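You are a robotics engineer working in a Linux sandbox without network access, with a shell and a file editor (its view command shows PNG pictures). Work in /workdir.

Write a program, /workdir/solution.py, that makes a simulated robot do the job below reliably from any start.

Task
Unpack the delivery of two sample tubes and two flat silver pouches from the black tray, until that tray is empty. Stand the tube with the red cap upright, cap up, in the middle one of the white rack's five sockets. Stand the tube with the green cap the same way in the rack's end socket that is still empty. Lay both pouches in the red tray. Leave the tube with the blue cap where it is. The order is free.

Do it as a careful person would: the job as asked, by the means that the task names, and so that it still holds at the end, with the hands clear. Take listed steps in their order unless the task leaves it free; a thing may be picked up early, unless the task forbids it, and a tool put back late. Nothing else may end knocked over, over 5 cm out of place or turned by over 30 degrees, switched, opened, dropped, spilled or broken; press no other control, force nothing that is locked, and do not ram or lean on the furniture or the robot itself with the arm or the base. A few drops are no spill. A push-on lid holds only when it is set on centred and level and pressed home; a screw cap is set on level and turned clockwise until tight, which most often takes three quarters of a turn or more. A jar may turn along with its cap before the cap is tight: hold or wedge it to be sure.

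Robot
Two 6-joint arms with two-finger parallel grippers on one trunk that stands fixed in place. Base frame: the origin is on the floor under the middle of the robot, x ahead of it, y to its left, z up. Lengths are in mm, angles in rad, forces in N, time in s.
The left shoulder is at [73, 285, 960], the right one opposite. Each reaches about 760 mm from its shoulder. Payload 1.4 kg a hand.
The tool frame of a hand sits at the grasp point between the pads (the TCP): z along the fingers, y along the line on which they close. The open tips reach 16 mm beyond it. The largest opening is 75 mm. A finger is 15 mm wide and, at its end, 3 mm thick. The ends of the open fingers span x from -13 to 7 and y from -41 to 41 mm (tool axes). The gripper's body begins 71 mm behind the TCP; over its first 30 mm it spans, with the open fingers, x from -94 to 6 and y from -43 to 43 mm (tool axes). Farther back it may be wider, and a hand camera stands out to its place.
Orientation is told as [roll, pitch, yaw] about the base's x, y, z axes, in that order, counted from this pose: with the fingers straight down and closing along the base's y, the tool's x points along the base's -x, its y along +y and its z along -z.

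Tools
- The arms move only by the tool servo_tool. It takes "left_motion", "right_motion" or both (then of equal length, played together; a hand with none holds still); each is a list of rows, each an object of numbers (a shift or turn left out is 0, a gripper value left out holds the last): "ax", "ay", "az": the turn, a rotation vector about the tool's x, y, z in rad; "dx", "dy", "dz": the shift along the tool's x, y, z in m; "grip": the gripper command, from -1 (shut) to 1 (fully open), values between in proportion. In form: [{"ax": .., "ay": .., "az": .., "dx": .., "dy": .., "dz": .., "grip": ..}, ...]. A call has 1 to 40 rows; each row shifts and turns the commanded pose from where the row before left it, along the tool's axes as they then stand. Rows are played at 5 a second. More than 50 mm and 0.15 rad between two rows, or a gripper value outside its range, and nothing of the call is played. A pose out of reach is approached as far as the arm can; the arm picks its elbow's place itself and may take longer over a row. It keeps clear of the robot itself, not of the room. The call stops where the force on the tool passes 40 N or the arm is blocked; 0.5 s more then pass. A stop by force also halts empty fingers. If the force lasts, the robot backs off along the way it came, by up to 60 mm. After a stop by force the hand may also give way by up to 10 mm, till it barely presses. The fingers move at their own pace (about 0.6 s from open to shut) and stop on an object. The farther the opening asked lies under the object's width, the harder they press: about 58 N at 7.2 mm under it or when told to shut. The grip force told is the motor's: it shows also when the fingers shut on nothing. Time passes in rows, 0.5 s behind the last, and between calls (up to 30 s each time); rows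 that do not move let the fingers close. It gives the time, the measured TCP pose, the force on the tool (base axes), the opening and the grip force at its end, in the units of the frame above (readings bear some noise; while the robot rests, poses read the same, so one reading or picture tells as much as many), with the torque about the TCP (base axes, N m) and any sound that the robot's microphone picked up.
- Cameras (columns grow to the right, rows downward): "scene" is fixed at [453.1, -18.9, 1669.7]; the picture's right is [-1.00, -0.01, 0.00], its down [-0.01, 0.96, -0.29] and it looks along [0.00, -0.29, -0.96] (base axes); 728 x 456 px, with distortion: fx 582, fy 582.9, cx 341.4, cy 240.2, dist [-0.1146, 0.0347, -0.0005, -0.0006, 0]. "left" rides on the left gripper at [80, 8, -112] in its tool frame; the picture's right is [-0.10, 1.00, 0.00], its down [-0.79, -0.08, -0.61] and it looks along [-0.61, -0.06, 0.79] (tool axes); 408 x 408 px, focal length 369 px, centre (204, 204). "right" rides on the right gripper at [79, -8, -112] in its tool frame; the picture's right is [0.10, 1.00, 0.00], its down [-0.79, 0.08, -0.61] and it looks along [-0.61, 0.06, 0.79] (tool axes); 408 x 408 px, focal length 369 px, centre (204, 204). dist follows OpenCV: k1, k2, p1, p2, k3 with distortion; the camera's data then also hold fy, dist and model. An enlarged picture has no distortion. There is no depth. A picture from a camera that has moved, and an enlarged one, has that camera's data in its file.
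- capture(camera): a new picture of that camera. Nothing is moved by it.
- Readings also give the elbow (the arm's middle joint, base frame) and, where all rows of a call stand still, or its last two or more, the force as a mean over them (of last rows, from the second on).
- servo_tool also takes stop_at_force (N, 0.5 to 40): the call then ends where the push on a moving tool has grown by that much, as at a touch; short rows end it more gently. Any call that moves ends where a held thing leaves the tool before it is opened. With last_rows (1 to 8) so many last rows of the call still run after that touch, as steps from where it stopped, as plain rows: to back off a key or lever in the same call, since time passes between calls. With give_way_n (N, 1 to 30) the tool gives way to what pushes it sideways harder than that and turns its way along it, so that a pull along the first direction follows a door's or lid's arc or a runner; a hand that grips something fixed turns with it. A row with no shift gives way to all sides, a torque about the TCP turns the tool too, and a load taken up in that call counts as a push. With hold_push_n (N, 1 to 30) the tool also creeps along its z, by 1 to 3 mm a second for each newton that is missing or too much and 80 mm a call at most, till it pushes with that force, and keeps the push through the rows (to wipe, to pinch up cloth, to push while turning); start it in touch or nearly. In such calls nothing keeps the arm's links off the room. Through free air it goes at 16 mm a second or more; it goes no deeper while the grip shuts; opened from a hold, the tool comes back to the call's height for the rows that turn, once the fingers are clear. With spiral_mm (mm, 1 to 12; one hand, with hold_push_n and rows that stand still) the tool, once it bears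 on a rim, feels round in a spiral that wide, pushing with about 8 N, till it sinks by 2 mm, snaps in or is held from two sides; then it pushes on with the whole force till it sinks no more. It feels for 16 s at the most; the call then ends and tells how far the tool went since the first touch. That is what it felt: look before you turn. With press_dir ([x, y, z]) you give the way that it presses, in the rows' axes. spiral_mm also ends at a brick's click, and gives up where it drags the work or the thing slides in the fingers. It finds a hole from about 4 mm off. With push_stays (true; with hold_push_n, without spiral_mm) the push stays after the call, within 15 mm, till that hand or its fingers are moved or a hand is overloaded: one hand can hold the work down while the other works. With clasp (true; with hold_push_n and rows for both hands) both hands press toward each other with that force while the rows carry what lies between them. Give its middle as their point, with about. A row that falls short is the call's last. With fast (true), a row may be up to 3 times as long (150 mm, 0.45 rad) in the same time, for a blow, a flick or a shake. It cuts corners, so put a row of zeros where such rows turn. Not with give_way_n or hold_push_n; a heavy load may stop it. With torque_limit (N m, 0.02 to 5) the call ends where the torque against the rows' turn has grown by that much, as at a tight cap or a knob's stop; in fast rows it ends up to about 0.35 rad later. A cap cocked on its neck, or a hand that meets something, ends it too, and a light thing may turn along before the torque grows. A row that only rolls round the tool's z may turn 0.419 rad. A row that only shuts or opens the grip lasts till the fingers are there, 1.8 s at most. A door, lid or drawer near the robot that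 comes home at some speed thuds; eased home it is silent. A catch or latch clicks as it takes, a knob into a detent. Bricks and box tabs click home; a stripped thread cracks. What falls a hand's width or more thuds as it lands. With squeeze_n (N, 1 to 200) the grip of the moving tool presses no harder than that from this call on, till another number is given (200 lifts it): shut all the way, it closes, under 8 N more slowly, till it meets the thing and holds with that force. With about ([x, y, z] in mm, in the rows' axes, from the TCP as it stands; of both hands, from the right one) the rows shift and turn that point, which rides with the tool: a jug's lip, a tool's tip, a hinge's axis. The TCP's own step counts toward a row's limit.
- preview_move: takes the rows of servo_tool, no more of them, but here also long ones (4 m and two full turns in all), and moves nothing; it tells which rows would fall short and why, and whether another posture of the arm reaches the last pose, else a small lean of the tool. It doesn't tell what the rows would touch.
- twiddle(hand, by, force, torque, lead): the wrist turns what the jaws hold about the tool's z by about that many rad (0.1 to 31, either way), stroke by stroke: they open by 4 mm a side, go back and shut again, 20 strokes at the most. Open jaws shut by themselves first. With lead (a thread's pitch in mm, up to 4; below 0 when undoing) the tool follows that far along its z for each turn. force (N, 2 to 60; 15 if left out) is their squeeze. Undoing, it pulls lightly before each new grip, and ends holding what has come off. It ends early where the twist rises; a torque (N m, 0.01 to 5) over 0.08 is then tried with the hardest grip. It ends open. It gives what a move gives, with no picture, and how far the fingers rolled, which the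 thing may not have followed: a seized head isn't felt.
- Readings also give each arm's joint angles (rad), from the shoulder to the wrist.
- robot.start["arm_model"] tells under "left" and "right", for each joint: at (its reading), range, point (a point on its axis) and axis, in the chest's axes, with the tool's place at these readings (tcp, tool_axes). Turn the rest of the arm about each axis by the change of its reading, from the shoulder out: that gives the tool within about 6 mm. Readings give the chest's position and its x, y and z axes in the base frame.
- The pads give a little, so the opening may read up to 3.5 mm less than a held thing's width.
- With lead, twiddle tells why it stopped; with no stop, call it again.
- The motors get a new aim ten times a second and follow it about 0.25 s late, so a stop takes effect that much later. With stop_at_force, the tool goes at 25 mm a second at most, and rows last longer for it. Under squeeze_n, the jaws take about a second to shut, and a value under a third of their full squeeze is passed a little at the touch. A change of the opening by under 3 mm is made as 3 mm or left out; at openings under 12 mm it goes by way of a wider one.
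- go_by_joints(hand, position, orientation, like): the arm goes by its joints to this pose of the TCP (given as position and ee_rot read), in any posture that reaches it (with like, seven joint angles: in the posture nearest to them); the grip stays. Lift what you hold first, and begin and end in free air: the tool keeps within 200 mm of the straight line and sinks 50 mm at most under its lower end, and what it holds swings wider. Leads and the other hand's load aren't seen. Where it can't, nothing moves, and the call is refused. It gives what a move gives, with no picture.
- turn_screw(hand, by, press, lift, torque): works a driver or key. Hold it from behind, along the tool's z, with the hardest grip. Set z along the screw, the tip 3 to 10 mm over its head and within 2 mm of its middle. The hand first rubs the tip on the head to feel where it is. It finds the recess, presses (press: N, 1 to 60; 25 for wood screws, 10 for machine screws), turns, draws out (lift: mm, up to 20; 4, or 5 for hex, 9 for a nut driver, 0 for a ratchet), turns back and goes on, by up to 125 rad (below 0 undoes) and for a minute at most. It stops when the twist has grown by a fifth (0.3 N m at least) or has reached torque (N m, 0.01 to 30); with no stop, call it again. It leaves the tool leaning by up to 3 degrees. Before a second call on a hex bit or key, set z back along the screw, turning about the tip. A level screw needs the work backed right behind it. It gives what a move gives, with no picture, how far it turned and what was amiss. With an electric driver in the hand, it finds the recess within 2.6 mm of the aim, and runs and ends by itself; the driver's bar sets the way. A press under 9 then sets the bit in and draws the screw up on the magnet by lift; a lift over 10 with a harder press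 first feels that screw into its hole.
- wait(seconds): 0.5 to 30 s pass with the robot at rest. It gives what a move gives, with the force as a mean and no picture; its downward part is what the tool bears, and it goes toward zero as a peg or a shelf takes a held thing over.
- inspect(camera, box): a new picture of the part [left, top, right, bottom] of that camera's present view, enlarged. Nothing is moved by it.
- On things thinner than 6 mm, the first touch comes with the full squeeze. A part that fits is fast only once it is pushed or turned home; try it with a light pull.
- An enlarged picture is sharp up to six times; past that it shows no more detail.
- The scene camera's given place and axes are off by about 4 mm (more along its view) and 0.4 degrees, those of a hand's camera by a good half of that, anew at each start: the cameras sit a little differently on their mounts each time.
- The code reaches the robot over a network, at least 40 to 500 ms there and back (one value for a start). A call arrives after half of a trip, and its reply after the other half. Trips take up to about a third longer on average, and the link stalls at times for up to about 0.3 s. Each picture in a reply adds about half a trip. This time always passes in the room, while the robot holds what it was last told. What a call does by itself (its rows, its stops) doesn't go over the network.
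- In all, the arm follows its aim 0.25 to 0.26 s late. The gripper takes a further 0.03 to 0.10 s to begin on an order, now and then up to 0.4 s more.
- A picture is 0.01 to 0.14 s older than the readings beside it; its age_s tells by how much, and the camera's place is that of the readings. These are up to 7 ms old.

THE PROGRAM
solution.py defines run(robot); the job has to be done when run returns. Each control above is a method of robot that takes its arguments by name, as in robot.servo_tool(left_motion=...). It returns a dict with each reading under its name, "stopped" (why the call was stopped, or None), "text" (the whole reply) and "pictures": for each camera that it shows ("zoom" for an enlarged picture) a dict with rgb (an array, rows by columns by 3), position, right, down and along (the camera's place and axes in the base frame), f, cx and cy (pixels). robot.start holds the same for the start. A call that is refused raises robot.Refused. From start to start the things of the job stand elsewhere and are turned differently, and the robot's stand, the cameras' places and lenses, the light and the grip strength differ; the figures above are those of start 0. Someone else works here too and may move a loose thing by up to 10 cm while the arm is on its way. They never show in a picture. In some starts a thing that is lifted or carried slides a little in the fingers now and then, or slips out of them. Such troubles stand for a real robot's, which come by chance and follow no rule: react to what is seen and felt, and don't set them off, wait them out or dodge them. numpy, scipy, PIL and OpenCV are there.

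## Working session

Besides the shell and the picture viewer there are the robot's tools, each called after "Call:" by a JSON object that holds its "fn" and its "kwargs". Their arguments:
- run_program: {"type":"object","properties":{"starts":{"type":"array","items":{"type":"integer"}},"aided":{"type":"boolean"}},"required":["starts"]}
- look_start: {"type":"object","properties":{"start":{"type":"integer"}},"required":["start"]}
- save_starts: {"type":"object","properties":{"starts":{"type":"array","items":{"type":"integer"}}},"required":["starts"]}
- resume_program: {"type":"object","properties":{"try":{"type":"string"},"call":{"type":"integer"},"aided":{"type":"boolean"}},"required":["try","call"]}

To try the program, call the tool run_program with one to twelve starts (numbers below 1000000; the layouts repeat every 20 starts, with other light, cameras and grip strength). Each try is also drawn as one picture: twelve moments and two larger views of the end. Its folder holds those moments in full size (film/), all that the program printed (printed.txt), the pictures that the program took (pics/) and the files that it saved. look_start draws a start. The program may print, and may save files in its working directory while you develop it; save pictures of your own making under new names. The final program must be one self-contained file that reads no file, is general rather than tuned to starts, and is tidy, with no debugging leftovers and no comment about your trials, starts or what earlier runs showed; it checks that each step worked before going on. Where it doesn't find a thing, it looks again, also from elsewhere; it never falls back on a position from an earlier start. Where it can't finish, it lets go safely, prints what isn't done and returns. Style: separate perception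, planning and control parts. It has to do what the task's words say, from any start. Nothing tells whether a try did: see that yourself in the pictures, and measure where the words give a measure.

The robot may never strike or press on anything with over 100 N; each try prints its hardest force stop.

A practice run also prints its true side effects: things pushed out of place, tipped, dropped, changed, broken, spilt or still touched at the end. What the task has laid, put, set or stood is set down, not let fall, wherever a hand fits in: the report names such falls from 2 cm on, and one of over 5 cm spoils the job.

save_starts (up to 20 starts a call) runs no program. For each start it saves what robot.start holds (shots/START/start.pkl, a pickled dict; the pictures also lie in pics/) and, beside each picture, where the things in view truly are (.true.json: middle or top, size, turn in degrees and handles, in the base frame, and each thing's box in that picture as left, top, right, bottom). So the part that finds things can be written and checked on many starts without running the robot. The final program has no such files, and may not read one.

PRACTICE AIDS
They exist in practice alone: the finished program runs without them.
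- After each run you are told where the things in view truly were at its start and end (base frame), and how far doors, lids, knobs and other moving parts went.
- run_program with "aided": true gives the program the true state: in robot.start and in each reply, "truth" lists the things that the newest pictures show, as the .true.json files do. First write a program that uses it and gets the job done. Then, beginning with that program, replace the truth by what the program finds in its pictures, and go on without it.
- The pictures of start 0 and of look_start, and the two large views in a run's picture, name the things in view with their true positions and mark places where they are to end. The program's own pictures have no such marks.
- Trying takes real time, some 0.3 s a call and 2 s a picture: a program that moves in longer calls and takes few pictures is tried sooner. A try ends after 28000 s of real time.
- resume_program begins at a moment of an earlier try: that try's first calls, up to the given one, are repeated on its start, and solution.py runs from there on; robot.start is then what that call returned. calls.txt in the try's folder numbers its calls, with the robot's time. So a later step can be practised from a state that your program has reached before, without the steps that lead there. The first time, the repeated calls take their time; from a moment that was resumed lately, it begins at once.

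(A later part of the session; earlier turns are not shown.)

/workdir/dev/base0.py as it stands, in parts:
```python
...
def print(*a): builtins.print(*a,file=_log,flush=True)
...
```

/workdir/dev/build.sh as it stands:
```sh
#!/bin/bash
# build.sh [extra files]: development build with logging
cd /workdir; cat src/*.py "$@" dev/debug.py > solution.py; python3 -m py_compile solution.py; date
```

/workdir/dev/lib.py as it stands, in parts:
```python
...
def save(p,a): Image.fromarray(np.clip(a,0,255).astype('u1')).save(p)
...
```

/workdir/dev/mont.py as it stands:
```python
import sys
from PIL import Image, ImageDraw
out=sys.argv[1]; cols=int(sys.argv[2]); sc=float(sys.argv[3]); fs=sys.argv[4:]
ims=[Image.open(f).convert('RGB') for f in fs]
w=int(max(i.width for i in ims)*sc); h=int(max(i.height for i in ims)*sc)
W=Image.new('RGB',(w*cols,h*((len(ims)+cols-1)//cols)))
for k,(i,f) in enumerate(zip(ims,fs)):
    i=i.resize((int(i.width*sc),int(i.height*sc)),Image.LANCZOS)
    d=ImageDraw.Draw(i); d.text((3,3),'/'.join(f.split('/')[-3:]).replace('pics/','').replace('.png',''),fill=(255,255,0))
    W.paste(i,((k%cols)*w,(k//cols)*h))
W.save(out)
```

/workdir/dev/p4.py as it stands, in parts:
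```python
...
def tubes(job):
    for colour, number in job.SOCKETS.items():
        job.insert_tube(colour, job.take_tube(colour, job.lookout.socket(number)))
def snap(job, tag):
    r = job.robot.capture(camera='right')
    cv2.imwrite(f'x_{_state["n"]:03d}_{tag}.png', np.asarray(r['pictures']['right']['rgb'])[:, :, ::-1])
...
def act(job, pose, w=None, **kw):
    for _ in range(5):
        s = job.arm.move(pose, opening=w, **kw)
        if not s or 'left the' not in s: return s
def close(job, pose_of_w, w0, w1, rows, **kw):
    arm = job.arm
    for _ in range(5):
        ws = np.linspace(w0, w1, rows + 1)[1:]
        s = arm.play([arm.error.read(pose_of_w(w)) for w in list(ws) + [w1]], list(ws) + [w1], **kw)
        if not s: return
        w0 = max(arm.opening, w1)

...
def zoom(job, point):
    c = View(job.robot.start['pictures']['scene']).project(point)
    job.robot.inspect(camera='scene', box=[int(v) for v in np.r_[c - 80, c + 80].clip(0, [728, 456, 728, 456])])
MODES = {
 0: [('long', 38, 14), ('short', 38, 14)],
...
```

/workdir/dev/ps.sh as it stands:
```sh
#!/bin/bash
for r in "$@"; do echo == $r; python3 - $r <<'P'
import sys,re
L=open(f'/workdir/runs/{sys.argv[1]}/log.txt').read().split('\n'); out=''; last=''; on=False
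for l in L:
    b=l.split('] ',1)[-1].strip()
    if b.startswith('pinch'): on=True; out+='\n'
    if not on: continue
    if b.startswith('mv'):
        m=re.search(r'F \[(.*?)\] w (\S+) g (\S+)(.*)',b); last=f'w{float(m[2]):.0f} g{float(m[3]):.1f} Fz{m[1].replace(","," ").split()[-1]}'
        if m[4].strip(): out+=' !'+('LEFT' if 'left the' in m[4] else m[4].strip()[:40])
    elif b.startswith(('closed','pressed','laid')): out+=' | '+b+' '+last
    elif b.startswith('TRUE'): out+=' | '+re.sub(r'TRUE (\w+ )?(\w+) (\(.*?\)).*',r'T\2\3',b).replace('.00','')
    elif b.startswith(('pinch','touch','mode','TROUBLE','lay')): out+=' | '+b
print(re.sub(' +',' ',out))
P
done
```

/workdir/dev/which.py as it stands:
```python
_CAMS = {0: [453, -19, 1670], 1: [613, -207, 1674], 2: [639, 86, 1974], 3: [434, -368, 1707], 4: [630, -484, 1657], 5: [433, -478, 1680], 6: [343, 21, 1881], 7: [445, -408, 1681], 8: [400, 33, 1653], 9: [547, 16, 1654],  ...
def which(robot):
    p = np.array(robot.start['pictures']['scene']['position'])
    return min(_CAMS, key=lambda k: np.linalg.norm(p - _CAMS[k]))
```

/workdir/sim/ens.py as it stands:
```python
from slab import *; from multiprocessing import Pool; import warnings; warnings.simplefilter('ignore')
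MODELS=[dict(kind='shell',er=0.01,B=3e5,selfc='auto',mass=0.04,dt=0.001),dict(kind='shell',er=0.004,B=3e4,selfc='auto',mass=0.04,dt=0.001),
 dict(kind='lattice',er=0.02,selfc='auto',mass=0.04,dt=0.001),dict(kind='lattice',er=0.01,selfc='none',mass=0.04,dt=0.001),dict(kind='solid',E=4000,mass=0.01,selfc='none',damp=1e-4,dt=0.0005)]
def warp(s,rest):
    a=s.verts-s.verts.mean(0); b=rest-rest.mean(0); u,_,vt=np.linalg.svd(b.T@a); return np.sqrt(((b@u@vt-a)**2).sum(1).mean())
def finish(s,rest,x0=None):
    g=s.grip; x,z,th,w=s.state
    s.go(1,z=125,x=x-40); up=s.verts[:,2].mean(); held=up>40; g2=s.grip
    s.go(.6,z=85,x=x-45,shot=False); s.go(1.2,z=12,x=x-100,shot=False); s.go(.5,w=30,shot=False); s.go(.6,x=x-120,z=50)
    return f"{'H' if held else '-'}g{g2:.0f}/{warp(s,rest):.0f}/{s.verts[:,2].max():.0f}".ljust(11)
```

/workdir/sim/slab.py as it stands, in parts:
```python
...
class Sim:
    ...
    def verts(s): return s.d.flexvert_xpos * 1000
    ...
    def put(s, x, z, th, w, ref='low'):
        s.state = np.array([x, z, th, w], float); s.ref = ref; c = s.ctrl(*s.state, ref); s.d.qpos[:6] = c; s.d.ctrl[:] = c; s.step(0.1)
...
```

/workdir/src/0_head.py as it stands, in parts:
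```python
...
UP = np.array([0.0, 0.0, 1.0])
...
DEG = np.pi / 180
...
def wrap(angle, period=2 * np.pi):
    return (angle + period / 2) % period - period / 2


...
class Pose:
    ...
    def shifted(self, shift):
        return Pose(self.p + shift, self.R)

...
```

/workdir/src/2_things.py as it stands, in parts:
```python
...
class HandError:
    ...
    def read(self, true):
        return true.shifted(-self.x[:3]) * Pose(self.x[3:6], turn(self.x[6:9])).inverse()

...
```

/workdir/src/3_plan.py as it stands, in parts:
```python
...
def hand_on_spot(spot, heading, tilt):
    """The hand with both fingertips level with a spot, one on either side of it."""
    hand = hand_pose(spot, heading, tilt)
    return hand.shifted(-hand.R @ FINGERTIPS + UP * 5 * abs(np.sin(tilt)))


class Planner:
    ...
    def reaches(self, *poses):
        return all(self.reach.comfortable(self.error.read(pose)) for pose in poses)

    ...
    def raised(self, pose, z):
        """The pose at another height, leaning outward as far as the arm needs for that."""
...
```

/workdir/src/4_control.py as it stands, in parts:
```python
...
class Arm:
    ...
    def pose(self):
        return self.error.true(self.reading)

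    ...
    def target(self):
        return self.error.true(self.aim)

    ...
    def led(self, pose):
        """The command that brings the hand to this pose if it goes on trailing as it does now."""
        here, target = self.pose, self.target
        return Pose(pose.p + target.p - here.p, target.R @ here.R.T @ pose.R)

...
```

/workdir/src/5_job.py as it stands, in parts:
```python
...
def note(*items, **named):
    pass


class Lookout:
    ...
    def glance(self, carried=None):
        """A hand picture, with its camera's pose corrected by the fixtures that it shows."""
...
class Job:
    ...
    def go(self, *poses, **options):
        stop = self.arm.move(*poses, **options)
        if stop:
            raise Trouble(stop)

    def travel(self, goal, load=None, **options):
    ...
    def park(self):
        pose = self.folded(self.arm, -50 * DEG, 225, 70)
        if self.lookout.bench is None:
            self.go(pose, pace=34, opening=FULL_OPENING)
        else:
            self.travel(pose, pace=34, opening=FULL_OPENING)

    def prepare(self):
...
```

```bash
cd /workdir && dev/ps.sh 012_start{0,1,2,3,5,6} | sed 's/ | closed w[0-9]* g[0-9.]* Fz[-0-9.]* | closed \[/ | closed [/; s/mode sign=//' | cut -c1-620; python3 dev/mont.py /tmp/m.png 8 0.55 runs/012_start3/x_* $(ls runs/012_start0/x_* | head -7) runs/012_start0/pics/$(ls runs/012_start0/pics | grep zoom.png | tail -1) runs/012_start{1,2,3}/pics/*zoom.png
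```

```text
== 012_start0

 | pinch (long, 38, 14) | 1 pitch=0 gap=21.19 | pressed [ 1.1 -1.1 -1.6] w30 g0.0 Fz3.5 | pressed [40.5 2.2 -1.7] w30 g0.0 Fz2.4 | Tpouch(487, -549, 749) | Tpouch(618, -547, 754) | Ttray(551, -498, 754) | closed [ 36.2 2.6 -10. ] w3 g4.8 Fz0. | Tpouch(618, -547, 751) | closed w3 g5.1 Fz-2.2 | Tpouch(583, -548, 769) | lay 184.52 10.41 (4, 4, 8, 12, 16, 20, 20, 24, 24) | Ttube(537, -302, 787) | Tpouch(463, -150, 860) | closed w3 g4.4 Fz0.6 | Tpouch(510, -137, 792) | laid [0.4 1.2 7.5] w3 g4.9 Fz3.1 | Tpouch(538, -140, 761) | Tpouch(515, -147, 768)
 | pinch (short, 38, 14) | -1 pitch=0 gap=23.71 | pressed [ 1.5 -0.9 2.4] w29 g0.0 Fz4.5 | pressed [ -1.1 -44.1 2.4] w30 g0.0 Fz1.7 | Tpouch(487, -571, 750) | Ttray(550, -518, 754) | closed [ -0.6 -38.4 -5. ] w3 g1.2 Fz2.2 | closed w3 g0.0 Fz-2.6 | Tpouch(483, -566, 750)
== 012_start1

 | pinch (short, 35, 22) | -1 pitch=16 gap=22.83 | pressed [ 3.3 -0.7 3.7] w30 g0.0 Fz4.1 | pressed [ 6.4 -49.5 4.2] w30 g0.0 Fz-0.1 | Tpouch(476, -514, 750) | Tpouch(608, -522, 752) | Ttray(544, -468, 754) | closed w10 g2.5 Fz1.7 !LEFT | closed [ 6.8 -46.5 -3.4] w3 g4.9 Fz1.9 | Tpouch(613, -524, 756) | closed w3 g3.6 Fz-2. | Tpouch(601, -502, 771) | lay 184.93 11.84 (12, 12, 20, 24, 28, 32, 36, 36, 40) | Ttube(537, -234, 787) | Ttube(620, -228, 787) | Tpouch(474, -131, 865) | Ttube(459, -233, 787) | Track(539, -231, 760) | closed w3 g3.4 Fz0.5 | Tpouch(550, -112, 802) | laid [ 1.2 3.2 12.1] w3 g3.1 Fz2. | Tpouch
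 | pinch (short, 45, 22) | -1 pitch=0 gap=22.22 | pressed [-1.4 -1.9 3.5] w30 g0.0 Fz4.3 | pressed [ -0.2 -52.6 3.3] w30 g0.1 Fz1. | Tpouch(477, -523, 752) | Ttray(544, -476, 754) | closed [ -1. -46.6 -6.5] w3 g0.8 Fz1.7 | Tpouch(476, -528, 751) | closed w3 g1.5 Fz-3. | Tpouch(464, -501, 767) | lay 4.93 9.59 (20, 8, 0, 0, 0, 0, 0, 0, 0) | Tpouch(473, -466, 753) | closed w3 g0.1 Fz-1.9 | laid [0.8 1.3 6.1] w3 g0.1 Fz1.6
== 012_start2

 | pinch (long, 45, 8) | 1 pitch=0 gap=20.41 | pressed [ 1. -0.7 -1. ] w30 g0.0 Fz3.3 | pressed [33.1 3.8 -0.5] w30 g0.0 Fz2.6 | Tpouch(436, -549, 750) | Tpouch(570, -548, 755) | Ttray(502, -499, 754) | closed [30.5 2. -5.7] w4 g9.0 Fz2.5 | Tpouch(568, -548, 751) | closed w4 g8.0 Fz-3.1 | Tpouch(534, -550, 771) | lay 80.02 3.75 (12, 4, 4, 0, 0, 0, 0, 0, 0) !LEFT !LEFT | Tpouch(533, -110, 855) | closed w3 g1.6 Fz-1.8 | Tpouch(520, -165, 787) | laid [ 4.6 2.7 11. ] w3 g2.5 Fz3.1 | Tpouch(520, -175, 762) | Tpouch(516, -175, 766)
 | pinch (short, 35, 8) | -1 pitch=0 gap=21.70 | pressed [-0.55, 0.55, -0.25] w30 g0.1 Fz4. | pressed [ 1.2 -34.7 1. ] w30 g0.1 Fz2.4 | Tpouch(438, -574, 750) | Ttray(502, -522, 754) | closed [ 1.7 -27.7 -6.6] w3 g0.3 Fz1.9 | closed w3 g0.1 Fz-2.3 | Tpouch(435, -567, 749)
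== 012_start3

 | pinch (long, 45, 16) | 1 pitch=0 gap=20.95 | pressed [-0.1 -0.8 -2.1] w30 g0.0 Fz2.5 | pressed [41.7 5.1 -2.1] w30 g0.1 Fz2.5 | Tpouch(482, -549, 749) | Tpouch(613, -548, 754) | Ttray(547, -499, 754) | closed [ 35.4 5.4 -11.8] w3 g5.0 Fz1.5 | Tpouch(612, -548, 751) | closed w3 g5.2 Fz-2.2 | Tpouch(581, -550, 769) | lay 83.61 3.92 (4, 0, 0, 0, 0, 0, 0, 0, 0) | Tpouch(494, -96, 845) | closed w3 g4.6 Fz-1.6 | Tpouch(484, -142, 790) | laid [ 3.2 -0.7 6.1] w3 g4.9 Fz2.2 | Tpouch(486, -157, 767) | Tpouch(484, -160, 764)
 | pinch (short, 50, 16) | -1 pitch=0 gap=23.92 | pressed [ 1. -2.6 -2.6] w30 g0.1 Fz2.5 | pressed [ 0.4 -47.1 -2.9] w30 g0.1 Fz1.2 | Tpouch(483, -559, 752) | Ttray(546, -507, 754) | closed [ -1.7 -42.1 -12.2] w3 g2.5 Fz2.6 | Tpouch(481, -563, 751) | closed w3 g2.1 Fz-2.7 | Tpouch(469, -536, 768) | lay -6.39 9.59 (8, 0, 0, 0, 0, 0, 0, 0, 0) | Ttube(536, -295, 789) | Tpouch(539, -160, 880) | closed w3 g2.2 Fz-1.7 | Tpouch(466, -152, 809) | Tpouch(484, -159, 759) | laid [ 1.8 -0.3 3. ] w3 g2.1 Fz2.1 | Tpouch(446, -147, 771) | Tpouch(445, -148, 774)
== 012_start5

 | pinch (short, 40, 15) | -1 pitch=0 gap=24.04 | pressed [ 1. 0.3 -2.5] w30 g0.1 Fz3.2 | pressed [ 5.2 -44.8 -1.3] w30 g0.1 Fz2.2 | Tpouch(425, -557, 750) | Tpouch(556, -563, 752) | Ttray(491, -512, 754) | closed [ 2.9 -41.9 -10.4] w3 g3.1 Fz1.8 | Tpouch(557, -573, 751) | closed w3 g1.1 Fz-2. | Tpouch(539, -549, 764) | lay 196.76 9.99 (4, 4, 4, 8, 12, 16, 16, 20, 20) | Tpouch(533, -543, 751) | closed w2 g0.1 Fz0.3 | laid [ 1.5 -2. 4.4] w2 g0.1 Fz0.5
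 | pinch (short, 30, 20) | -1 pitch=0 gap=23.32 | pressed [ 0.1 -0.5 2.6] w29 g0.0 Fz4.7 | pressed [ -1.1 -47.2 4. ] w29 g0.1 Fz2.9 | Tpouch(428, -588, 750) | Tpouch(535, -568, 751) | Ttray(492, -540, 754) | closed [ 0.1 -43. -2.7] w3 g0.0 Fz2.6 | closed w3 g0.1 Fz-3.2 | Tpouch(426, -582, 749)
== 012_start6

 | pinch (long, 30, 15) | 1 pitch=2 gap=21.04 | pressed [ 0.5 1. -0.5] w30 g0.0 Fz2.9 | pressed [40.5 1.3 -0.7] w30 g0.0 Fz2.4 | Tpouch(446, -599, 749) | Tpouch(576, -597, 749) | Ttray(510, -548, 754) | closed [35.4 2.8 -8.2] w2 g0.1 Fz2.4 | closed w2 g0.2 Fz-1.5 | Tpouch(560, -595, 749)
 | pinch (short, 40, 30) | -1 pitch=0 gap=21.41 | pressed [ 1.9 -1.2 2.3] w30 g0.1 Fz4.6 | pressed [ -2.5 -55.9 2. ] w30 g0.0 Fz2.3 | Tpouch(448, -632, 750) | Tpouch(561, -618, 749) | Ttray(507, -575, 754) | closed [ -0.9 -49.7 -6.9] w3 g0.1 Fz2.2 | closed w3 g0.0 Fz-1.9
```

View /tmp/m.png

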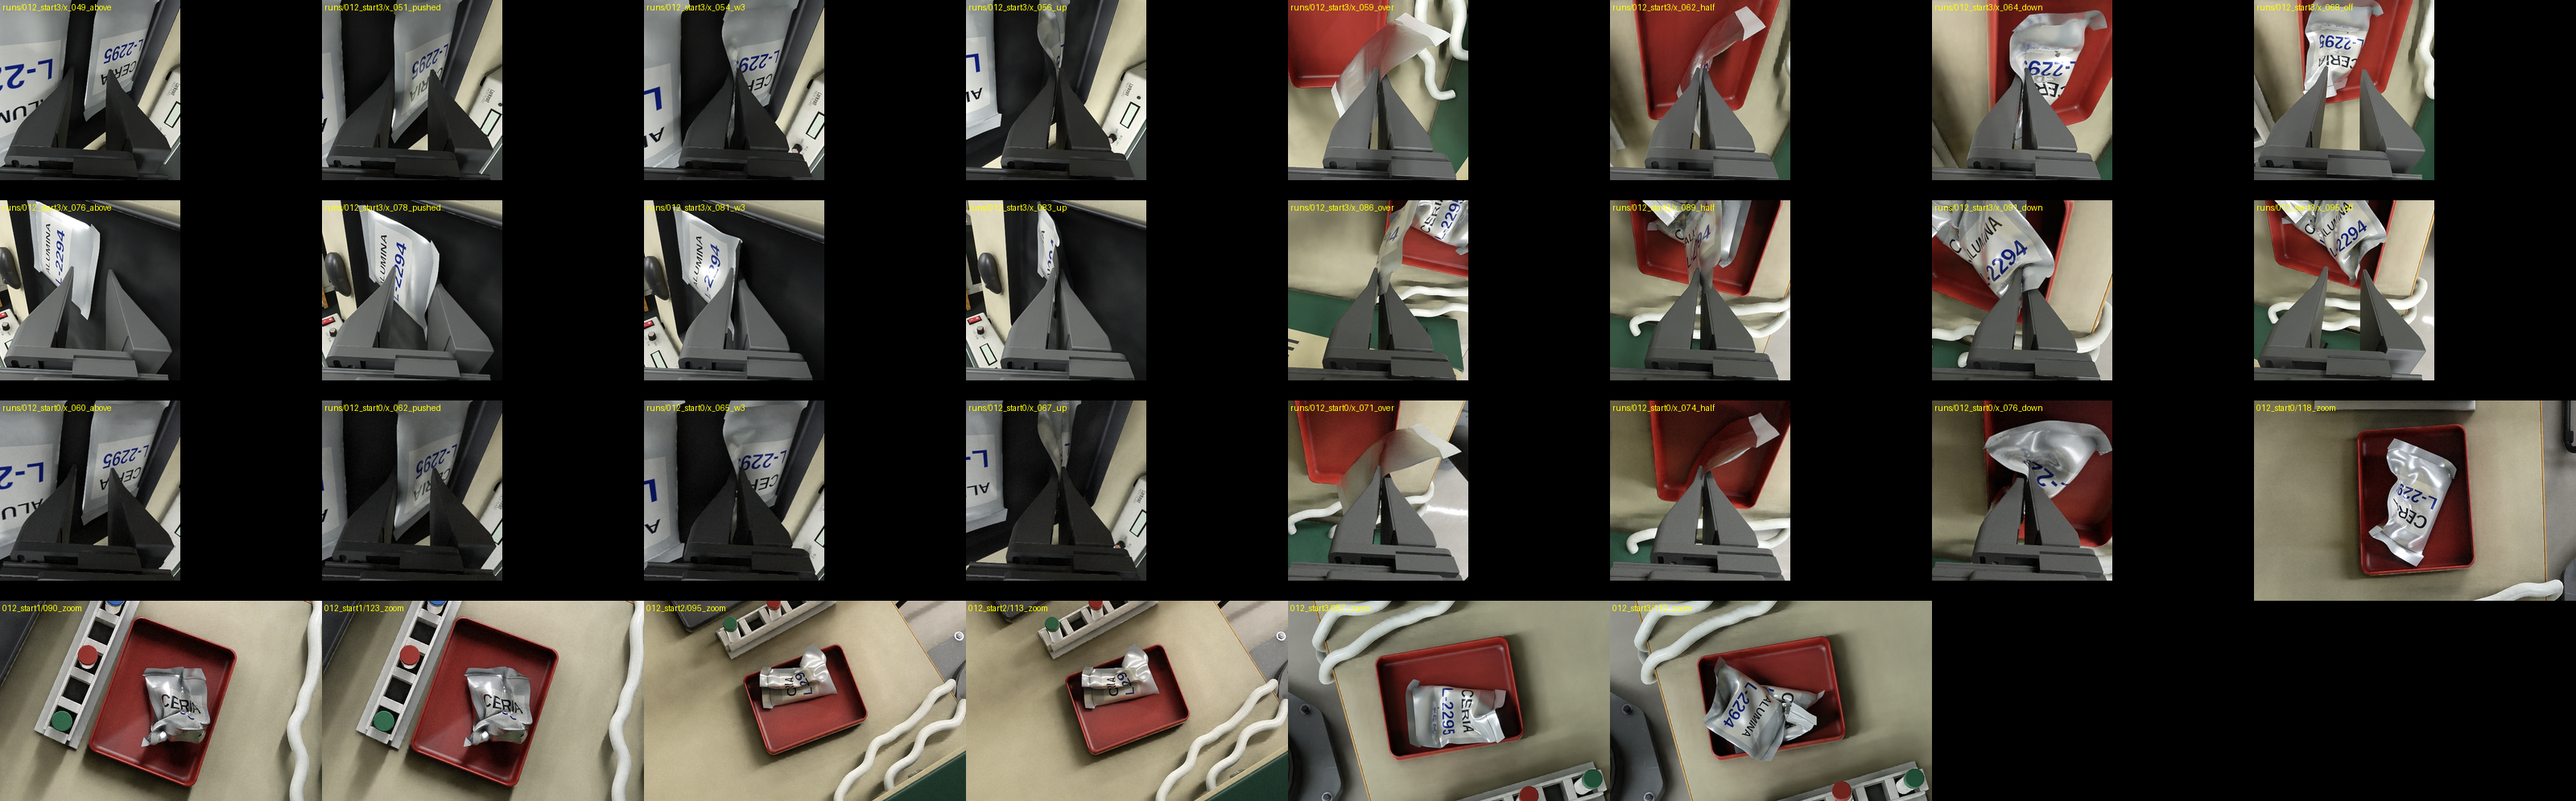

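```bash
cd /workdir/sim && cat > c1.py <<'E'
from ens import *
def one(a):
    (long,w0,zp,zl),kw=a; s=Sim(long=long,gap=100,**kw); rest=s.verts.copy()
    s.put(0,20,0,w0,'mid'); s.go(.5,z=zp,shot=False); s.go(1.2,w=12,shot=False); s.go(.3,w=2.5); s.go(1,z=110); up=s.verts[:,2].mean(); low=s.verts[:,2].min(); g=s.grip
    s.go(1.2,z=zl); s.go(1.2,w=w0); s.go(.6,z=80)
    return f"{'H' if up>40 else '-'}g{g:.0f}/{warp(s,rest):.0f}/{s.verts[:,2].max():.0f}".ljust(10),s.frames
M=MODELS[:4]+[dict(MODELS[0],B=1e5,er=0.006),dict(MODELS[0],B=1e6,er=0.006)]
with Pool(2) as p:
  for long in (True,False):
    for zp,zl in ((-1,12),(-1,-1),(-6,-6),(3,3)):
        r=p.map(one,[((long,75,zp,zl),dict(m,mu=1.5,muf=0.6,off=(3,o))) for o in (0,11) for m in M]); print(int(long),f'{zp},{zl}'.ljust(6),' '.join(x[0] for x in r),flush=True)
E
time python3 c1.py 2>&1 | grep -v -E "WARN|^$"
```

```text
1 -1,12  Hg8/22/31  Hg9/24/39  -g-0/0/9   Hg14/47/43 Hg7/22/33  Hg8/25/37  Hg4/38/50  Hg3/19/109 -g-0/0/9   Hg4/45/26  Hg5/43/95  Hg3/42/94 
1 -1,-1  Hg8/21/32  Hg9/23/38  -g-0/1/9   Hg14/47/23 Hg7/28/87  Hg8/20/81  Hg4/31/89  Hg3/21/110 -g-0/1/9   Hg4/46/29  Hg5/28/88  Hg3/19/99 
1 -6,-6  Hg7/28/89  Hg8/31/109 Hg14/14/31 Hg13/45/14 Hg9/23/82  Hg7/21/82  Hg2/23/82  Hg5/16/105 Hg11/9/18  Hg4/41/24  Hg3/18/108 Hg4/22/81 
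1 3,3    Hg8/29/85  Hg8/17/32  -g-0/1/9   Hg6/35/25  Hg8/22/88  Hg7/18/88  Hg4/26/85  Hg4/31/81  -g-0/1/9   Hg4/25/12  Hg4/25/81  Hg5/20/98 
0 -1,12  Hg8/42/89  Hg7/24/35  Hg13/18/49 Hg14/40/10 Hg8/39/88  Hg9/29/87  Hg3/32/83  Hg5/20/32  -g-0/0/9   Hg4/26/11  Hg4/42/83  Hg2/28/85 
0 -1,-1  Hg8/4/9    Hg7/39/81  Hg13/11/40 Hg14/40/32 Hg8/4/9    Hg9/0/9    Hg3/8/14   Hg5/32/84  -g-0/1/9   Hg4/7/11   Hg4/35/81  Hg2/37/83 
0 -6,-6  Hg7/39/85  Hg9/28/90  Hg14/11/37 Hg13/22/21 Hg7/26/89  Hg7/33/84  Hg2/34/81  Hg5/37/87  Hg12/6/22  Hg4/7/11   Hg2/32/82  Hg2/27/90 
0 3,3    Hg8/4/9    Hg8/11/21  -g-0/1/9   Hg12/4/9   Hg8/4/9    Hg8/8/22   Hg5/11/21  Hg4/23/34  -g-0/1/9   Hg5/9/11   Hg5/15/24  Hg5/1/9   
real	3m33.474s
user	6m50.106s
sys	0m0.240s
```

```bash
cd /workdir && python3 - <<'E'
s=open('/workdir/dev/p4.py').read()
s=s[:s.index('MODES = {')]+'''
# axis deviation from short axis (deg), extra press, squeeze, opening
MODES = {
 0: [(0, 0, 10, 75), (90, 0, 10, 75)],
 1: [(0, 0, 6, 75), (30, 0, 10, 75)],
 2: [(0, 5, 10, 75), (0, 0, 10, 75)],
 3: [(0, 0, 10, 62), (45, 0, 10, 75)],
 5: [(90, 0, 10, 75), (20, 0, 15, 75)],
 6: [(0, -2, 10, 75), (90, 4, 10, 75)],
}
def feel(job, over, low=-12):
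    arm = job.arm; hs = [arm.pose.p[2]]; base = arm.led(over(arm.pose.p[2] - over(0).p[2]))
    for i in range(1, 12):
        act(job, base.shifted(UP * -3 * i), pace=4); hs.append(arm.pose.p[2])
        if i >= 2 and hs[-3] - hs[-1] < 2.2 and hs[-1] - over(0).p[2] < 14: break
    note('pressed', np.array(hs) - over(0).p[2])
def run(robot):
    st = which(robot)
    job = Job(robot); job.prepare(); arm, lk = job.arm, job.lookout
    tubes(job)
    for k, (pouch, _, _) in enumerate(sorted(lk.pouches, key=lambda p: p[0].p[0])):
        mode = MODES[st][k]; note('pinch', mode); w0 = mode[3]
        heading = -np.pi / 2 + wrap(pouch.yaw + np.pi / 2, np.pi) + mode[0] * DEG
        floor = np.r_[pouch.p[:2], lk.bench + 4]
        tilt = next((t for t in np.arange(0, 52, 2) * DEG if job.planner.reaches(hand_on_spot(floor, heading, t), hand_on_spot(floor + UP * 40, heading, t))), None)
        if tilt is None: note('mode none'); continue
        note('mode', tilt / DEG)
        over = lambda h: hand_on_spot(floor + UP * h, heading, tilt)
        height = lambda: arm.pose.p - over(0).p
        job.travel(over(55), opening=w0); lk.glance()
        job.go(over(12), pace=10); feel(job, over)
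        if mode[1]: act(job, arm.target.shifted(UP * -mode[1]), pace=4)
        base = arm.target; snap(job, 'press')
        close(job, lambda w: base, w0, 44, 5, squeeze_n=mode[2]); note('closed'); snap(job, 'w44')
        close(job, lambda w: base, 44, 14, 5); note('closed')
        close(job, lambda w: base, 14, 0, 2); note('closed', height()); snap(job, 'shut')
        act(job, over(50), pace=8); top = job.planner.raised(over(0), floor[2] + 130)
        job.travel(top, pace=12); job.travel(top.shifted([-30, 60, 0]), pace=25); job.travel(top, pace=25); note('closed'); snap(job, 'up')
        job.travel(over(50), pace=12); act(job, over(14), pace=8); feel(job, over); snap(job, 'down'); base = arm.target
        close(job, lambda w: base, arm.opening, w0, 10); snap(job, 'open')
        act(job, over(60), pace=12); snap(job, 'off')
    job.park(); zoom(job, lk.fixtures['black tray'].p - [0, 40, 0])
'''
open('/workdir/dev/p5.py','w').write(s)
E
dev/build.sh dev/which.py dev/p5.py
```

```text
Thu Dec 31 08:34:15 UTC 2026
```

Call:
{"fn": "run_program", "kwargs": {"starts": [0,1,2,3,5,6], "aided": true}}

```text
start 0: the program ran to its end; ended at 179 s after 111 calls; force stops 0; side effects: none; picture: runs/013_start0/film.png
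truly, at the start (base frame, mm): suspension tube middle [600.0, -410.0, 786.0], turned 0.0 degrees; tube rack third socket top [540.0, -300.0, 745.0], turned 0.0 degrees; suspension tube middle [480.0, -410.0, 786.0], turned 0.0 degrees; tube rack fifth socket top [620.0, -300.0, 745.0], turned 0.0 degrees; sample pouch middle [475.0, -550.0, 750.0]; tested tray middle [508.0, -150.0, 755.0], turned 94.0 degrees; sample pouch middle [605.0, -550.0, 750.0]; particle sizer power switch middle [485.0, 60.0, 820.0], turned to 7.0 degrees (shut -7.0, open 7.0); suspension tube middle [460.0, -300.0, 787.0], turned 0.0 degrees; waste hose middle [405.0, 66.0, 641.0]; tube rack middle [540.0, -300.0, 760.0], turned 0.0 degrees; accessory tray middle [540.0, -500.0, 754.0], turned 0.0 degrees; supply hose middle [382.0, 175.0, 609.0]
truly, at the end (base frame, mm): suspension tube middle [541.0, -299.0, 787.0], turned 14.0 degrees; tube rack third socket top [540.0, -300.0, 745.0], turned 0.0 degrees; suspension tube middle [622.0, -298.0, 787.0], turned 14.0 degrees; tube rack fifth socket top [620.0, -300.0, 745.0], turned 0.0 degrees; sample pouch middle [463.0, -551.0, 762.0]; tested tray middle [508.0, -150.0, 755.0], turned 94.0 degrees; sample pouch middle [561.0, -586.0, 762.0]; particle sizer power switch middle [485.0, 60.0, 820.0], turned to 7.0 degrees (shut -7.0, open 7.0); suspension tube middle [460.0, -300.0, 787.0], turned 0.0 degrees; accessory tray middle [540.0, -500.0, 754.0], turned 0.0 degrees; waste hose middle [405.0, 66.0, 641.0]; tube rack middle [540.0, -300.0, 760.0], turned 0.0 degrees
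truly, parts that move: particle sizer power switch turns from -7 (shut) to 7 (open) degrees: 7 at the start, 7 to 7 on the way, 7 at the end

start 1: the program ran to its end; ended at 198 s after 117 calls; force stops 0; side effects: none; picture: runs/013_start1/film.png
truly, at the start (base frame, mm): suspension tube middle [600.0, -360.0, 786.0], turned 0.0 degrees; tube rack third socket top [540.0, -250.0, 745.0], turned 0.0 degrees; suspension tube middle [480.0, -360.0, 786.0], turned 0.0 degrees; tube rack fifth socket top [620.0, -250.0, 745.0], turned 0.0 degrees; sample pouch middle [475.0, -500.0, 750.0]; tested tray middle [543.0, -127.0, 755.0], turned 5.0 degrees; sample pouch middle [605.0, -500.0, 750.0]; suspension tube middle [460.0, -250.0, 787.0], turned 0.0 degrees; accessory tray middle [540.0, -450.0, 754.0], turned 0.0 degrees; particle sizer power switch middle [485.0, 110.0, 820.0], turned to 7.0 degrees (shut -7.0, open 7.0); tube rack middle [540.0, -250.0, 760.0], turned 0.0 degrees; waste hose middle [405.0, 116.0, 641.0]; supply hose middle [382.0, 225.0, 609.0]; computer mouse middle [620.0, -730.0, 759.0], turned -70.0 degrees; particle sizer bath lid middle [521.0, 238.0, 1197.0], turned to -0.0 degrees (shut 0.0, open 95.0)
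truly, at the end (base frame, mm): suspension tube middle [541.0, -251.0, 787.0], turned 12.0 degrees; suspension tube middle [622.0, -249.0, 787.0], turned 13.0 degrees; sample pouch middle [461.0, -502.0, 757.0]; tested tray middle [543.0, -127.0, 755.0], turned 5.0 degrees; sample pouch middle [583.0, -508.0, 755.0]; particle sizer power switch middle [485.0, 110.0, 820.0], turned to 7.0 degrees (shut -7.0, open 7.0); suspension tube middle [460.0, -250.0, 787.0], turned 0.0 degrees; accessory tray middle [540.0, -450.0, 754.0], turned 0.0 degrees; waste hose middle [405.0, 116.0, 641.0]; particle sizer bath lid middle [521.0, 238.0, 1197.0], turned to -0.0 degrees (shut 0.0, open 95.0)
truly, parts that move: particle sizer power switch turns from -7 (shut) to 7 (open) degrees: 7 at the start, 7 to 7 on the way, 7 at the end; particle sizer bath lid turns from 0 (shut) to 95 (open) degrees: -0 at the start, -0 to -0 on the way, -0 at the end; hot plate heat dial turns from 0 (shut) to 180 (open) degrees: 0 at the start, 0 to 0 on the way, 0 at the end; hot plate power switch turns from -7 (shut) to 7 (open) degrees: -7 at the start, -7 to -7 on the way, -7 at the end

start 2: the program crashed; ended at 62 s after 42 calls; force stops 0; side effects: tube green is still touched; picture: runs/013_start2/film.png
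truly, at the start (base frame, mm): suspension tube middle [550.0, -410.0, 786.0], turned 0.0 degrees; tube rack third socket top [490.0, -300.0, 745.0], turned 0.0 degrees; suspension tube middle [430.0, -410.0, 786.0], turned 0.0 degrees; tube rack fifth socket top [570.0, -300.0, 745.0], turned 0.0 degrees; sample pouch middle [425.0, -550.0, 750.0]; tested tray middle [520.0, -143.0, 755.0], turned -10.0 degrees; sample pouch middle [555.0, -550.0, 750.0]; particle sizer power switch middle [435.0, 60.0, 820.0], turned to 7.0 degrees (shut -7.0, open 7.0); suspension tube middle [410.0, -300.0, 787.0], turned 0.0 degrees; waste hose middle [355.0, 66.0, 641.0]; accessory tray middle [490.0, -500.0, 754.0], turned 0.0 degrees; tube rack middle [490.0, -300.0, 760.0], turned 0.0 degrees; supply hose middle [332.0, 175.0, 609.0]; particle sizer bath lid middle [471.0, 188.0, 1197.0], turned to -0.0 degrees (shut 0.0, open 95.0)
truly, at the end (base frame, mm): tube rack third socket top [490.0, -300.0, 745.0], turned 0.0 degrees; suspension tube middle [571.0, -300.0, 854.0], turned 20.0 degrees; tube rack fifth socket top [570.0, -300.0, 745.0], turned 0.0 degrees; sample pouch middle [425.0, -550.0, 750.0]; tested tray middle [520.0, -143.0, 755.0], turned -10.0 degrees; sample pouch middle [555.0, -550.0, 750.0]; tube rack middle [490.0, -300.0, 760.0], turned 0.0 degrees; suspension tube middle [410.0, -300.0, 787.0], turned 0.0 degrees; accessory tray middle [490.0, -500.0, 754.0], turned 0.0 degrees; particle sizer power switch middle [435.0, 60.0, 820.0], turned to 7.0 degrees (shut -7.0, open 7.0); particle sizer bath lid middle [471.0, 188.0, 1197.0], turned to -0.0 degrees (shut 0.0, open 95.0); waste hose middle [355.0, 66.0, 641.0]; supply hose middle [332.0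, 175.0, 609.0]
truly, parts that move: particle sizer power switch turns from -7 (shut) to 7 (open) degrees: 7 at the start, 7 to 7 on the way, 7 at the end; particle sizer bath lid turns from 0 (shut) to 95 (open) degrees: -0 at the start, -0 to -0 on the way, -0 at the end
Traceback (most recent call last):
  File "solution.py", line 1541, in run
    _run(_Spy(robot))
    ~~~~^^^^^^^^^^^^^
  File "solution.py", line 1470, in run
    tubes(job)
    ~~~~~^^^^^
  File "solution.py", line 1402, in tubes
    job.insert_tube(colour, job.take_tube(colour, job.lookout.socket(number)))
    ~~~~~~~~~~~~~~~^^^^^^^^^^^^^^^^^^^^^^^^^^^^^^^^^^^^^^^^^^^^^^^^^^^^^^^^^^^
  File "solution.py", line 1295, in insert_tube
    raise Trouble("the tube won't go into its socket")
<run_path>.Trouble: the tube won't go into its socket

start 3: the program ran to its end; ended at 163 s after 105 calls; force stops 0; side effects: none; picture: runs/013_start3/film.png
truly, at the start (base frame, mm): suspension tube middle [600.0, -410.0, 786.0], turned 0.0 degrees; tube rack third socket top [540.0, -300.0, 745.0], turned 0.0 degrees; suspension tube middle [480.0, -410.0, 786.0], turned 0.0 degrees; tube rack fifth socket top [620.0, -300.0, 745.0], turned 0.0 degrees; sample pouch middle [475.0, -550.0, 750.0]; tested tray middle [484.0, -137.0, 755.0], turned 174.0 degrees; sample pouch middle [605.0, -550.0, 750.0]; particle sizer drain key middle [402.0, 105.0, 925.0], slid to -0.0 (shut 0.0, open 3.0); particle sizer power switch middle [485.0, 60.0, 820.0], turned to 7.0 degrees (shut -7.0, open 7.0); suspension tube middle [460.0, -300.0, 787.0], turned 0.0 degrees; tube rack middle [540.0, -300.0, 760.0], turned 0.0 degrees; waste hose middle [405.0, 66.0, 641.0]; accessory tray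 middle [540.0, -500.0, 754.0], turned 0.0 degrees; supply hose middle [382.0, 175.0, 609.0]
truly, at the end (base frame, mm): suspension tube middle [540.0, -299.0, 787.0], turned 14.0 degrees; suspension tube middle [622.0, -299.0, 787.0], turned 15.0 degrees; tube rack fifth socket top [620.0, -300.0, 745.0], turned 0.0 degrees; sample pouch middle [481.0, -545.0, 764.0]; tested tray middle [484.0, -137.0, 755.0], turned 174.0 degrees; sample pouch middle [610.0, -543.0, 749.0]; particle sizer drain key middle [402.0, 105.0, 925.0], slid to -0.0 (shut 0.0, open 3.0); suspension tube middle [460.0, -300.0, 787.0], turned 0.0 degrees; particle sizer power switch middle [485.0, 60.0, 820.0], turned to 7.0 degrees (shut -7.0, open 7.0); accessory tray middle [540.0, -500.0, 754.0], turned 0.0 degrees; tube rack middle [540.0, -300.0, 760.0], turned 0.0 degrees; waste hose middle [405.0, 66.0, 641.0]
truly, parts that move: particle sizer drain key slides from 0 (shut) to 3 (open) mm: -0 at the start, -0 to -0 on the way, -0 at the end; particle sizer power switch turns from -7 (shut) to 7 (open) degrees: 7 at the start, 7 to 7 on the way, 7 at the end; hot plate heat dial turns from 0 (shut) to 180 (open) degrees: 0 at the start, 0 to 0 on the way, 0 at the end

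start 5: the program ran to its end; ended at 160 s after 110 calls; force stops 0; side effects: none; picture: runs/013_start5/film.png
truly, at the start (base frame, mm): suspension tube middle [550.0, -410.0, 786.0], turned 0.0 degrees; tube rack third socket top [490.0, -300.0, 745.0], turned 0.0 degrees; suspension tube middle [430.0, -410.0, 786.0], turned 0.0 degrees; tube rack fifth socket top [570.0, -300.0, 745.0], turned 0.0 degrees; sample pouch middle [425.0, -550.0, 750.0]; tested tray middle [487.0, -155.0, 755.0], turned -163.0 degrees; sample pouch middle [555.0, -550.0, 750.0]; particle sizer drain key middle [352.0, 105.0, 925.0], slid to -0.0 (shut 0.0, open 3.0); particle sizer power switch middle [435.0, 60.0, 820.0], turned to 7.0 degrees (shut -7.0, open 7.0); suspension tube middle [410.0, -300.0, 787.0], turned 0.0 degrees; accessory tray middle [490.0, -500.0, 754.0], turned 0.0 degrees; tube rack middle [490.0, -300.0, 760.0], turned 0.0 degrees; waste hose middle [355.0, 66.0, 641.0]; supply hose middle [332.0, 175.0, 609.0]
truly, at the end (base frame, mm): suspension tube middle [490.0, -300.0, 787.0], turned 14.0 degrees; tube rack third socket top [490.0, -300.0, 745.0], turned 0.0 degrees; suspension tube middle [572.0, -300.0, 787.0], turned 16.0 degrees; tube rack fifth socket top [570.0, -300.0, 745.0], turned 0.0 degrees; sample pouch middle [426.0, -554.0, 757.0]; tested tray middle [487.0, -155.0, 755.0], turned -163.0 degrees; sample pouch middle [543.0, -546.0, 758.0]; particle sizer drain key middle [352.0, 105.0, 925.0], slid to -0.0 (shut 0.0, open 3.0); suspension tube middle [410.0, -300.0, 787.0], turned 0.0 degrees; particle sizer power switch middle [435.0, 60.0, 820.0], turned to 7.0 degrees (shut -7.0, open 7.0); accessory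 tray middle [490.0, -500.0, 754.0], turned 0.0 degrees; tube rack middle [490.0, -300.0, 760.0], turned 0.0 degrees; waste hose middle [355.0, 66.0, 641.0]; supply hose middle [332.0, 175.0, 609.0]
truly, parts that move: particle sizer drain key slides from 0 (shut) to 3 (open) mm: -0 at the start, -0 to -0 on the way, -0 at the end; particle sizer power switch turns from -7 (shut) to 7 (open) degrees: 7 at the start, 7 to 7 on the way, 7 at the end; hot plate heat dial turns from 0 (shut) to 180 (open) degrees: 0 at the start, 0 to 0 on the way, 0 at the end

start 6: the program ran to its end; ended at 159 s after 114 calls; force stops 0; side effects: none; picture: runs/013_start6/film.png
truly, at the start (base frame, mm): suspension tube middle [550.0, -460.0, 786.0], turned 0.0 degrees; tube rack third socket top [490.0, -350.0, 745.0], turned 0.0 degrees; suspension tube middle [430.0, -460.0, 786.0], turned 0.0 degrees; tube rack fifth socket top [570.0, -350.0, 745.0], turned 0.0 degrees; sample pouch middle [425.0, -600.0, 750.0]; tested tray middle [461.0, -185.0, 755.0], turned -178.0 degrees; sample pouch middle [555.0, -600.0, 750.0]; particle sizer cell door middle [369.0, 372.0, 962.0], turned to -0.0 degrees (shut 0.0, open 100.0); suspension tube middle [410.0, -350.0, 787.0], turned 0.0 degrees; particle sizer run key middle [352.0, 96.0, 925.0], slid to -0.0 (shut 0.0, open 3.0); tube rack middle [490.0, -350.0, 760.0], turned 0.0 degrees; particle sizer bath lid middle [471.0, 138.0, 1197.0], turned to -0.0 degrees (shut 0.0, open 95.0); particle sizer drain key middle [352.0, 55.0, 925.0], slid to -0.0 (shut 0.0, open 3.0); accessory tray middle [490.0, -550.0, 754.0], turned 0.0 degrees; particle sizer power switch middle [435.0, 10.0, 820.0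], turned to 7.0 degrees (shut -7.0, open 7.0)
truly, at the end (base frame, mm): suspension tube middle [491.0, -349.0, 787.0], turned 9.0 degrees; tube rack third socket top [490.0, -350.0, 745.0], turned 0.0 degrees; suspension tube middle [571.0, -350.0, 787.0], turned 15.0 degrees; tube rack fifth socket top [570.0, -350.0, 745.0], turned 0.0 degrees; sample pouch middle [401.0, -598.0, 757.0]; tested tray middle [461.0, -185.0, 755.0], turned -178.0 degrees; sample pouch middle [540.0, -577.0, 758.0]; particle sizer cell door middle [369.0, 372.0, 962.0], turned to -0.0 degrees (shut 0.0, open 100.0); particle sizer run key middle [352.0, 96.0, 925.0], slid to -0.0 (shut 0.0, open 3.0); suspension tube middle [410.0, -350.0, 787.0], turned 0.0 degrees; particle sizer bath lid middle [471.0, 138.0, 1197.0], turned to -0.0 degrees (shut 0.0, open 95.0); particle sizer drain key middle [352.0, 55.0, 925.0], slid to -0.0 (shut 0.0, open 3.0); accessory tray middle [490.0, -550.0, 754.0], turned 0.0 degrees; tube rack middle [490.0, -350.0, 760.0], turned 0.0 degrees; particle sizer power switch middle [435.0, 10.0, 820.0], turned to 7.0 degrees (shut -7.0, open 7.0)
truly, parts that move: particle sizer cell door turns from 0 (shut) to 100 (open) degrees: -0 at the start, -0 to -0 on the way, -0 at the end; particle sizer run key slides from 0 (shut) to 3 (open) mm: -0 at the start, -0 to -0 on the way, -0 at the end; particle sizer bath lid turns from 0 (shut) to 95 (open) degrees: -0 at the start, -0 to -0 on the way, -0 at the end; particle sizer drain key slides from 0 (shut) to 3 (open) mm: -0 at the start, -0 to -0 on the way, -0 at the end; particle sizer power switch turns from -7 (shut) to 7 (open) degrees: 7 at the start, 7 to 7 on the way, 7 at the end
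```

```bash
cd /workdir; dev/ps.sh 013_start{0,1,3,5,6} | sed -E 's/pressed \[[^]]* ([-0-9.]+) ?\]/pressed \1/g' | cut -c1-560; cat > dev/mont.py <<'E'
import sys
from PIL import Image, ImageDraw
out=sys.argv[1]; cols=int(sys.argv[2]); sc=float(sys.argv[3]); fs=sys.argv[4:]
ims=[Image.open(f).convert('RGB') for f in fs]
w=int(ims[0].width*sc); h=int(ims[0].height*sc)
W=Image.new('RGB',(w*cols,h*((len(ims)+cols-1)//cols)))
for k,(i,f) in enumerate(zip(ims,fs)):
    if abs(i.width/i.height-w/h)>.05 and i.width>i.height:
        m=int(i.height*w/h); i=i.crop(((i.width-m)//2,0,(i.width+m)//2,i.height))
    i=i.resize((w,h),Image.LANCZOS)
    d=ImageDraw.Draw(i); d.text((3,3),'/'.join(f.split('/')[-3:]).replace('pics/','').replace('runs/','').replace('.png',''),fill=(255,255,0))
    W.paste(i,((k%cols)*w,(k//cols)*h))
W.save(out)
E
python3 dev/mont.py /tmp/m.png 7 0.55 $(for s in 0 1 3 5 6; do ls runs/013_start$s/x_* | grep -E "shut|up|off"; ls runs/013_start$s/pics/*zoom.png; done)
```

```text
== 013_start0

 | pinch (0, 0, 10, 75) | mode 0.00 | pressed 4.3 w75 g0.1 Fz4.5 | Tpouch(477, -551, 754) | closed w43 g1.1 Fz4.5 | Tpouch(478, -551, 758) | closed w25 g6.3 Fz4. | closed [4.8 0.6 4.6] w18 g5.3 Fz3.2 | closed w15 g7.7 Fz-2.3 | Tpouch(471, -549, 869) | pressed 13.8 w15 g7.4 Fz1.2 | Tpouch(473, -550, 767) | Tpouch(463, -551, 762)
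 | pinch (90, 0, 10, 75) | mode 32.00 | pressed 3.5 w75 g0.1 Fz3.1 | closed w44 g0.5 Fz2.9 | Tpouch(611, -551, 753) | closed w14 g1.0 Fz2.5 | closed [ 9. -1.9 5.1] w7 g9.7 Fz2.4 | Tpouch(610, -547, 757) | closed w5 g13.7 Fz-0.9 | Tpouch(591, -546, 851) | pressed 11.5 w5 g11.7 Fz4. | Tpouch(604, -549, 759) | Tpouch(605, -573, 757) | Tpouch(593, -576, 776)
== 013_start1

 | pinch (0, 0, 6, 75) | mode 0.00 | pressed 3.2 w75 g0.0 Fz3.6 | Tpouch(478, -500, 753) | closed w42 g1.3 Fz3.9 | Tpouch(473, -502, 756) | closed w23 g8.2 Fz3.9 | closed [ 1.4 -0.6 3.4] w23 g8.4 Fz5. | closed w23 g4.4 Fz-2. | Tpouch(470, -499, 862) | pressed 13.1 w23 g4.4 Fz3.7 | Tpouch(471, -501, 762) | Tpouch(460, -502, 756)
 | pinch (30, 0, 10, 75) | mode 32.00 | pressed 3.1 w74 g0.1 Fz4.5 | closed w44 g1.1 Fz3.9 | Tpouch(608, -509, 756) !LEFT | closed w25 g6.5 Fz3.4 | closed [12.3 -3.9 2.7] w25 g6.7 Fz3.1 | closed w22 g9.0 Fz-1.3 | Tpouch(589, -499, 866) | pressed 12.2 w22 g8.0 Fz2.2 | Tpouch(597, -502, 765) | Tpouch(587, -508, 758) | Tpouch(583, -508, 755)
== 013_start3

 | pinch (0, 0, 10, 62) | mode 0.00 | pressed 9.6 w62 g0.1 Fz2.3 | closed w44 g0.2 Fz2.9 | Tpouch(472, -549, 751) | closed w14 g0.7 Fz3.5 | closed [ 5.1 -0.6 8.1] w6 g10.6 Fz3.6 | Tpouch(465, -549, 755) | closed w0 g27.8 Fz-1.7 | Tpouch(462, -543, 830) | pressed 13.7 w0 g28.0 Fz3.8 | Tpouch(467, -547, 763) | Tpouch(484, -548, 760) | Tpouch(481, -545, 764)
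 | pinch (45, 0, 10, 75) | mode 30.00 | pressed 11.5 w75 g0.1 Fz1.4 | closed w45 g0.1 Fz1.5 | Tpouch(606, -555, 750) | closed w14 g0.1 Fz1.6 | closed [0.5 0.1 7.3] w0 g7.1 Fz0.7 | closed w0 g7.9 Fz-0.2 | pressed 9.3 w0 g7.1 Fz0.9 | Tpouch(610, -542, 750)
== 013_start5

 | pinch (90, 0, 10, 75) | mode 0.00 | pressed 2.5 w75 g0.1 Fz4. | closed w44 g2.5 Fz4.7 | Tpouch(426, -548, 754) !LEFT | closed w14 g3.0 Fz3.6 | closed [ 0.1 -1.3 2.4] w10 g6.4 Fz4.7 | closed w4 g10.4 Fz-3.3 | Tpouch(425, -546, 856) | pressed 9. w4 g11.9 Fz3.6 | Tpouch(427, -547, 759) | Tpouch(427, -555, 757)
 | pinch (20, 0, 15, 75) | mode 20.00 | pressed 2. w75 g0.0 Fz3.1 | Tpouch(559, -550, 753) | closed w42 g1.6 Fz4.3 | Tpouch(560, -556, 756) | closed w24 g10.2 Fz3.2 | closed [ 9.7 -4.9 2.6] w24 g9.8 Fz4.9 | Tpouch(556, -557, 757) | closed w22 g13.3 Fz-2.5 | Tpouch(544, -546, 856) | pressed 13.4 w21 g9.9 Fz0.5 | Tpouch(547, -545, 759) | Tpouch(543, -546, 758)
== 013_start6

 | pinch (0, -2, 10, 75) | mode 0.00 | pressed 5.5 w75 g0.0 Fz3.3 | Tpouch(428, -601, 753) | closed w44 g0.2 Fz2.4 | Tpouch(424, -602, 758) | closed w16 g7.2 Fz2.3 | closed [ 4.9 -0.2 6.1] w16 g7.4 Fz2.9 | Tpouch(421, -601, 758) | closed w15 g11.0 Fz-1.7 | Tpouch(416, -599, 863) | pressed 12.6 w14 g9.5 Fz3.9 | Tpouch(417, -599, 763) | Tpouch(407, -598, 759) | Tpouch(402, -597, 757)
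 | pinch (90, 4, 10, 75) | mode 28.00 | pressed 5.2 w75 g0.1 Fz2.7 | closed w43 g1.6 Fz4.1 | Tpouch(560, -605, 752) | closed w14 g3.0 Fz2. | closed [ 9.2 -1.4 2.1] w9 g7.8 Fz3. | Tpouch(562, -606, 756) | closed w6 g9.7 Fz0.5 | Tpouch(554, -612, 859) | pressed 6.1 w5 g7.1 Fz4.2 | Tpouch(551, -607, 756) | Tpouch(555, -583, 756) | Tpouch(540, -577, 758)
```

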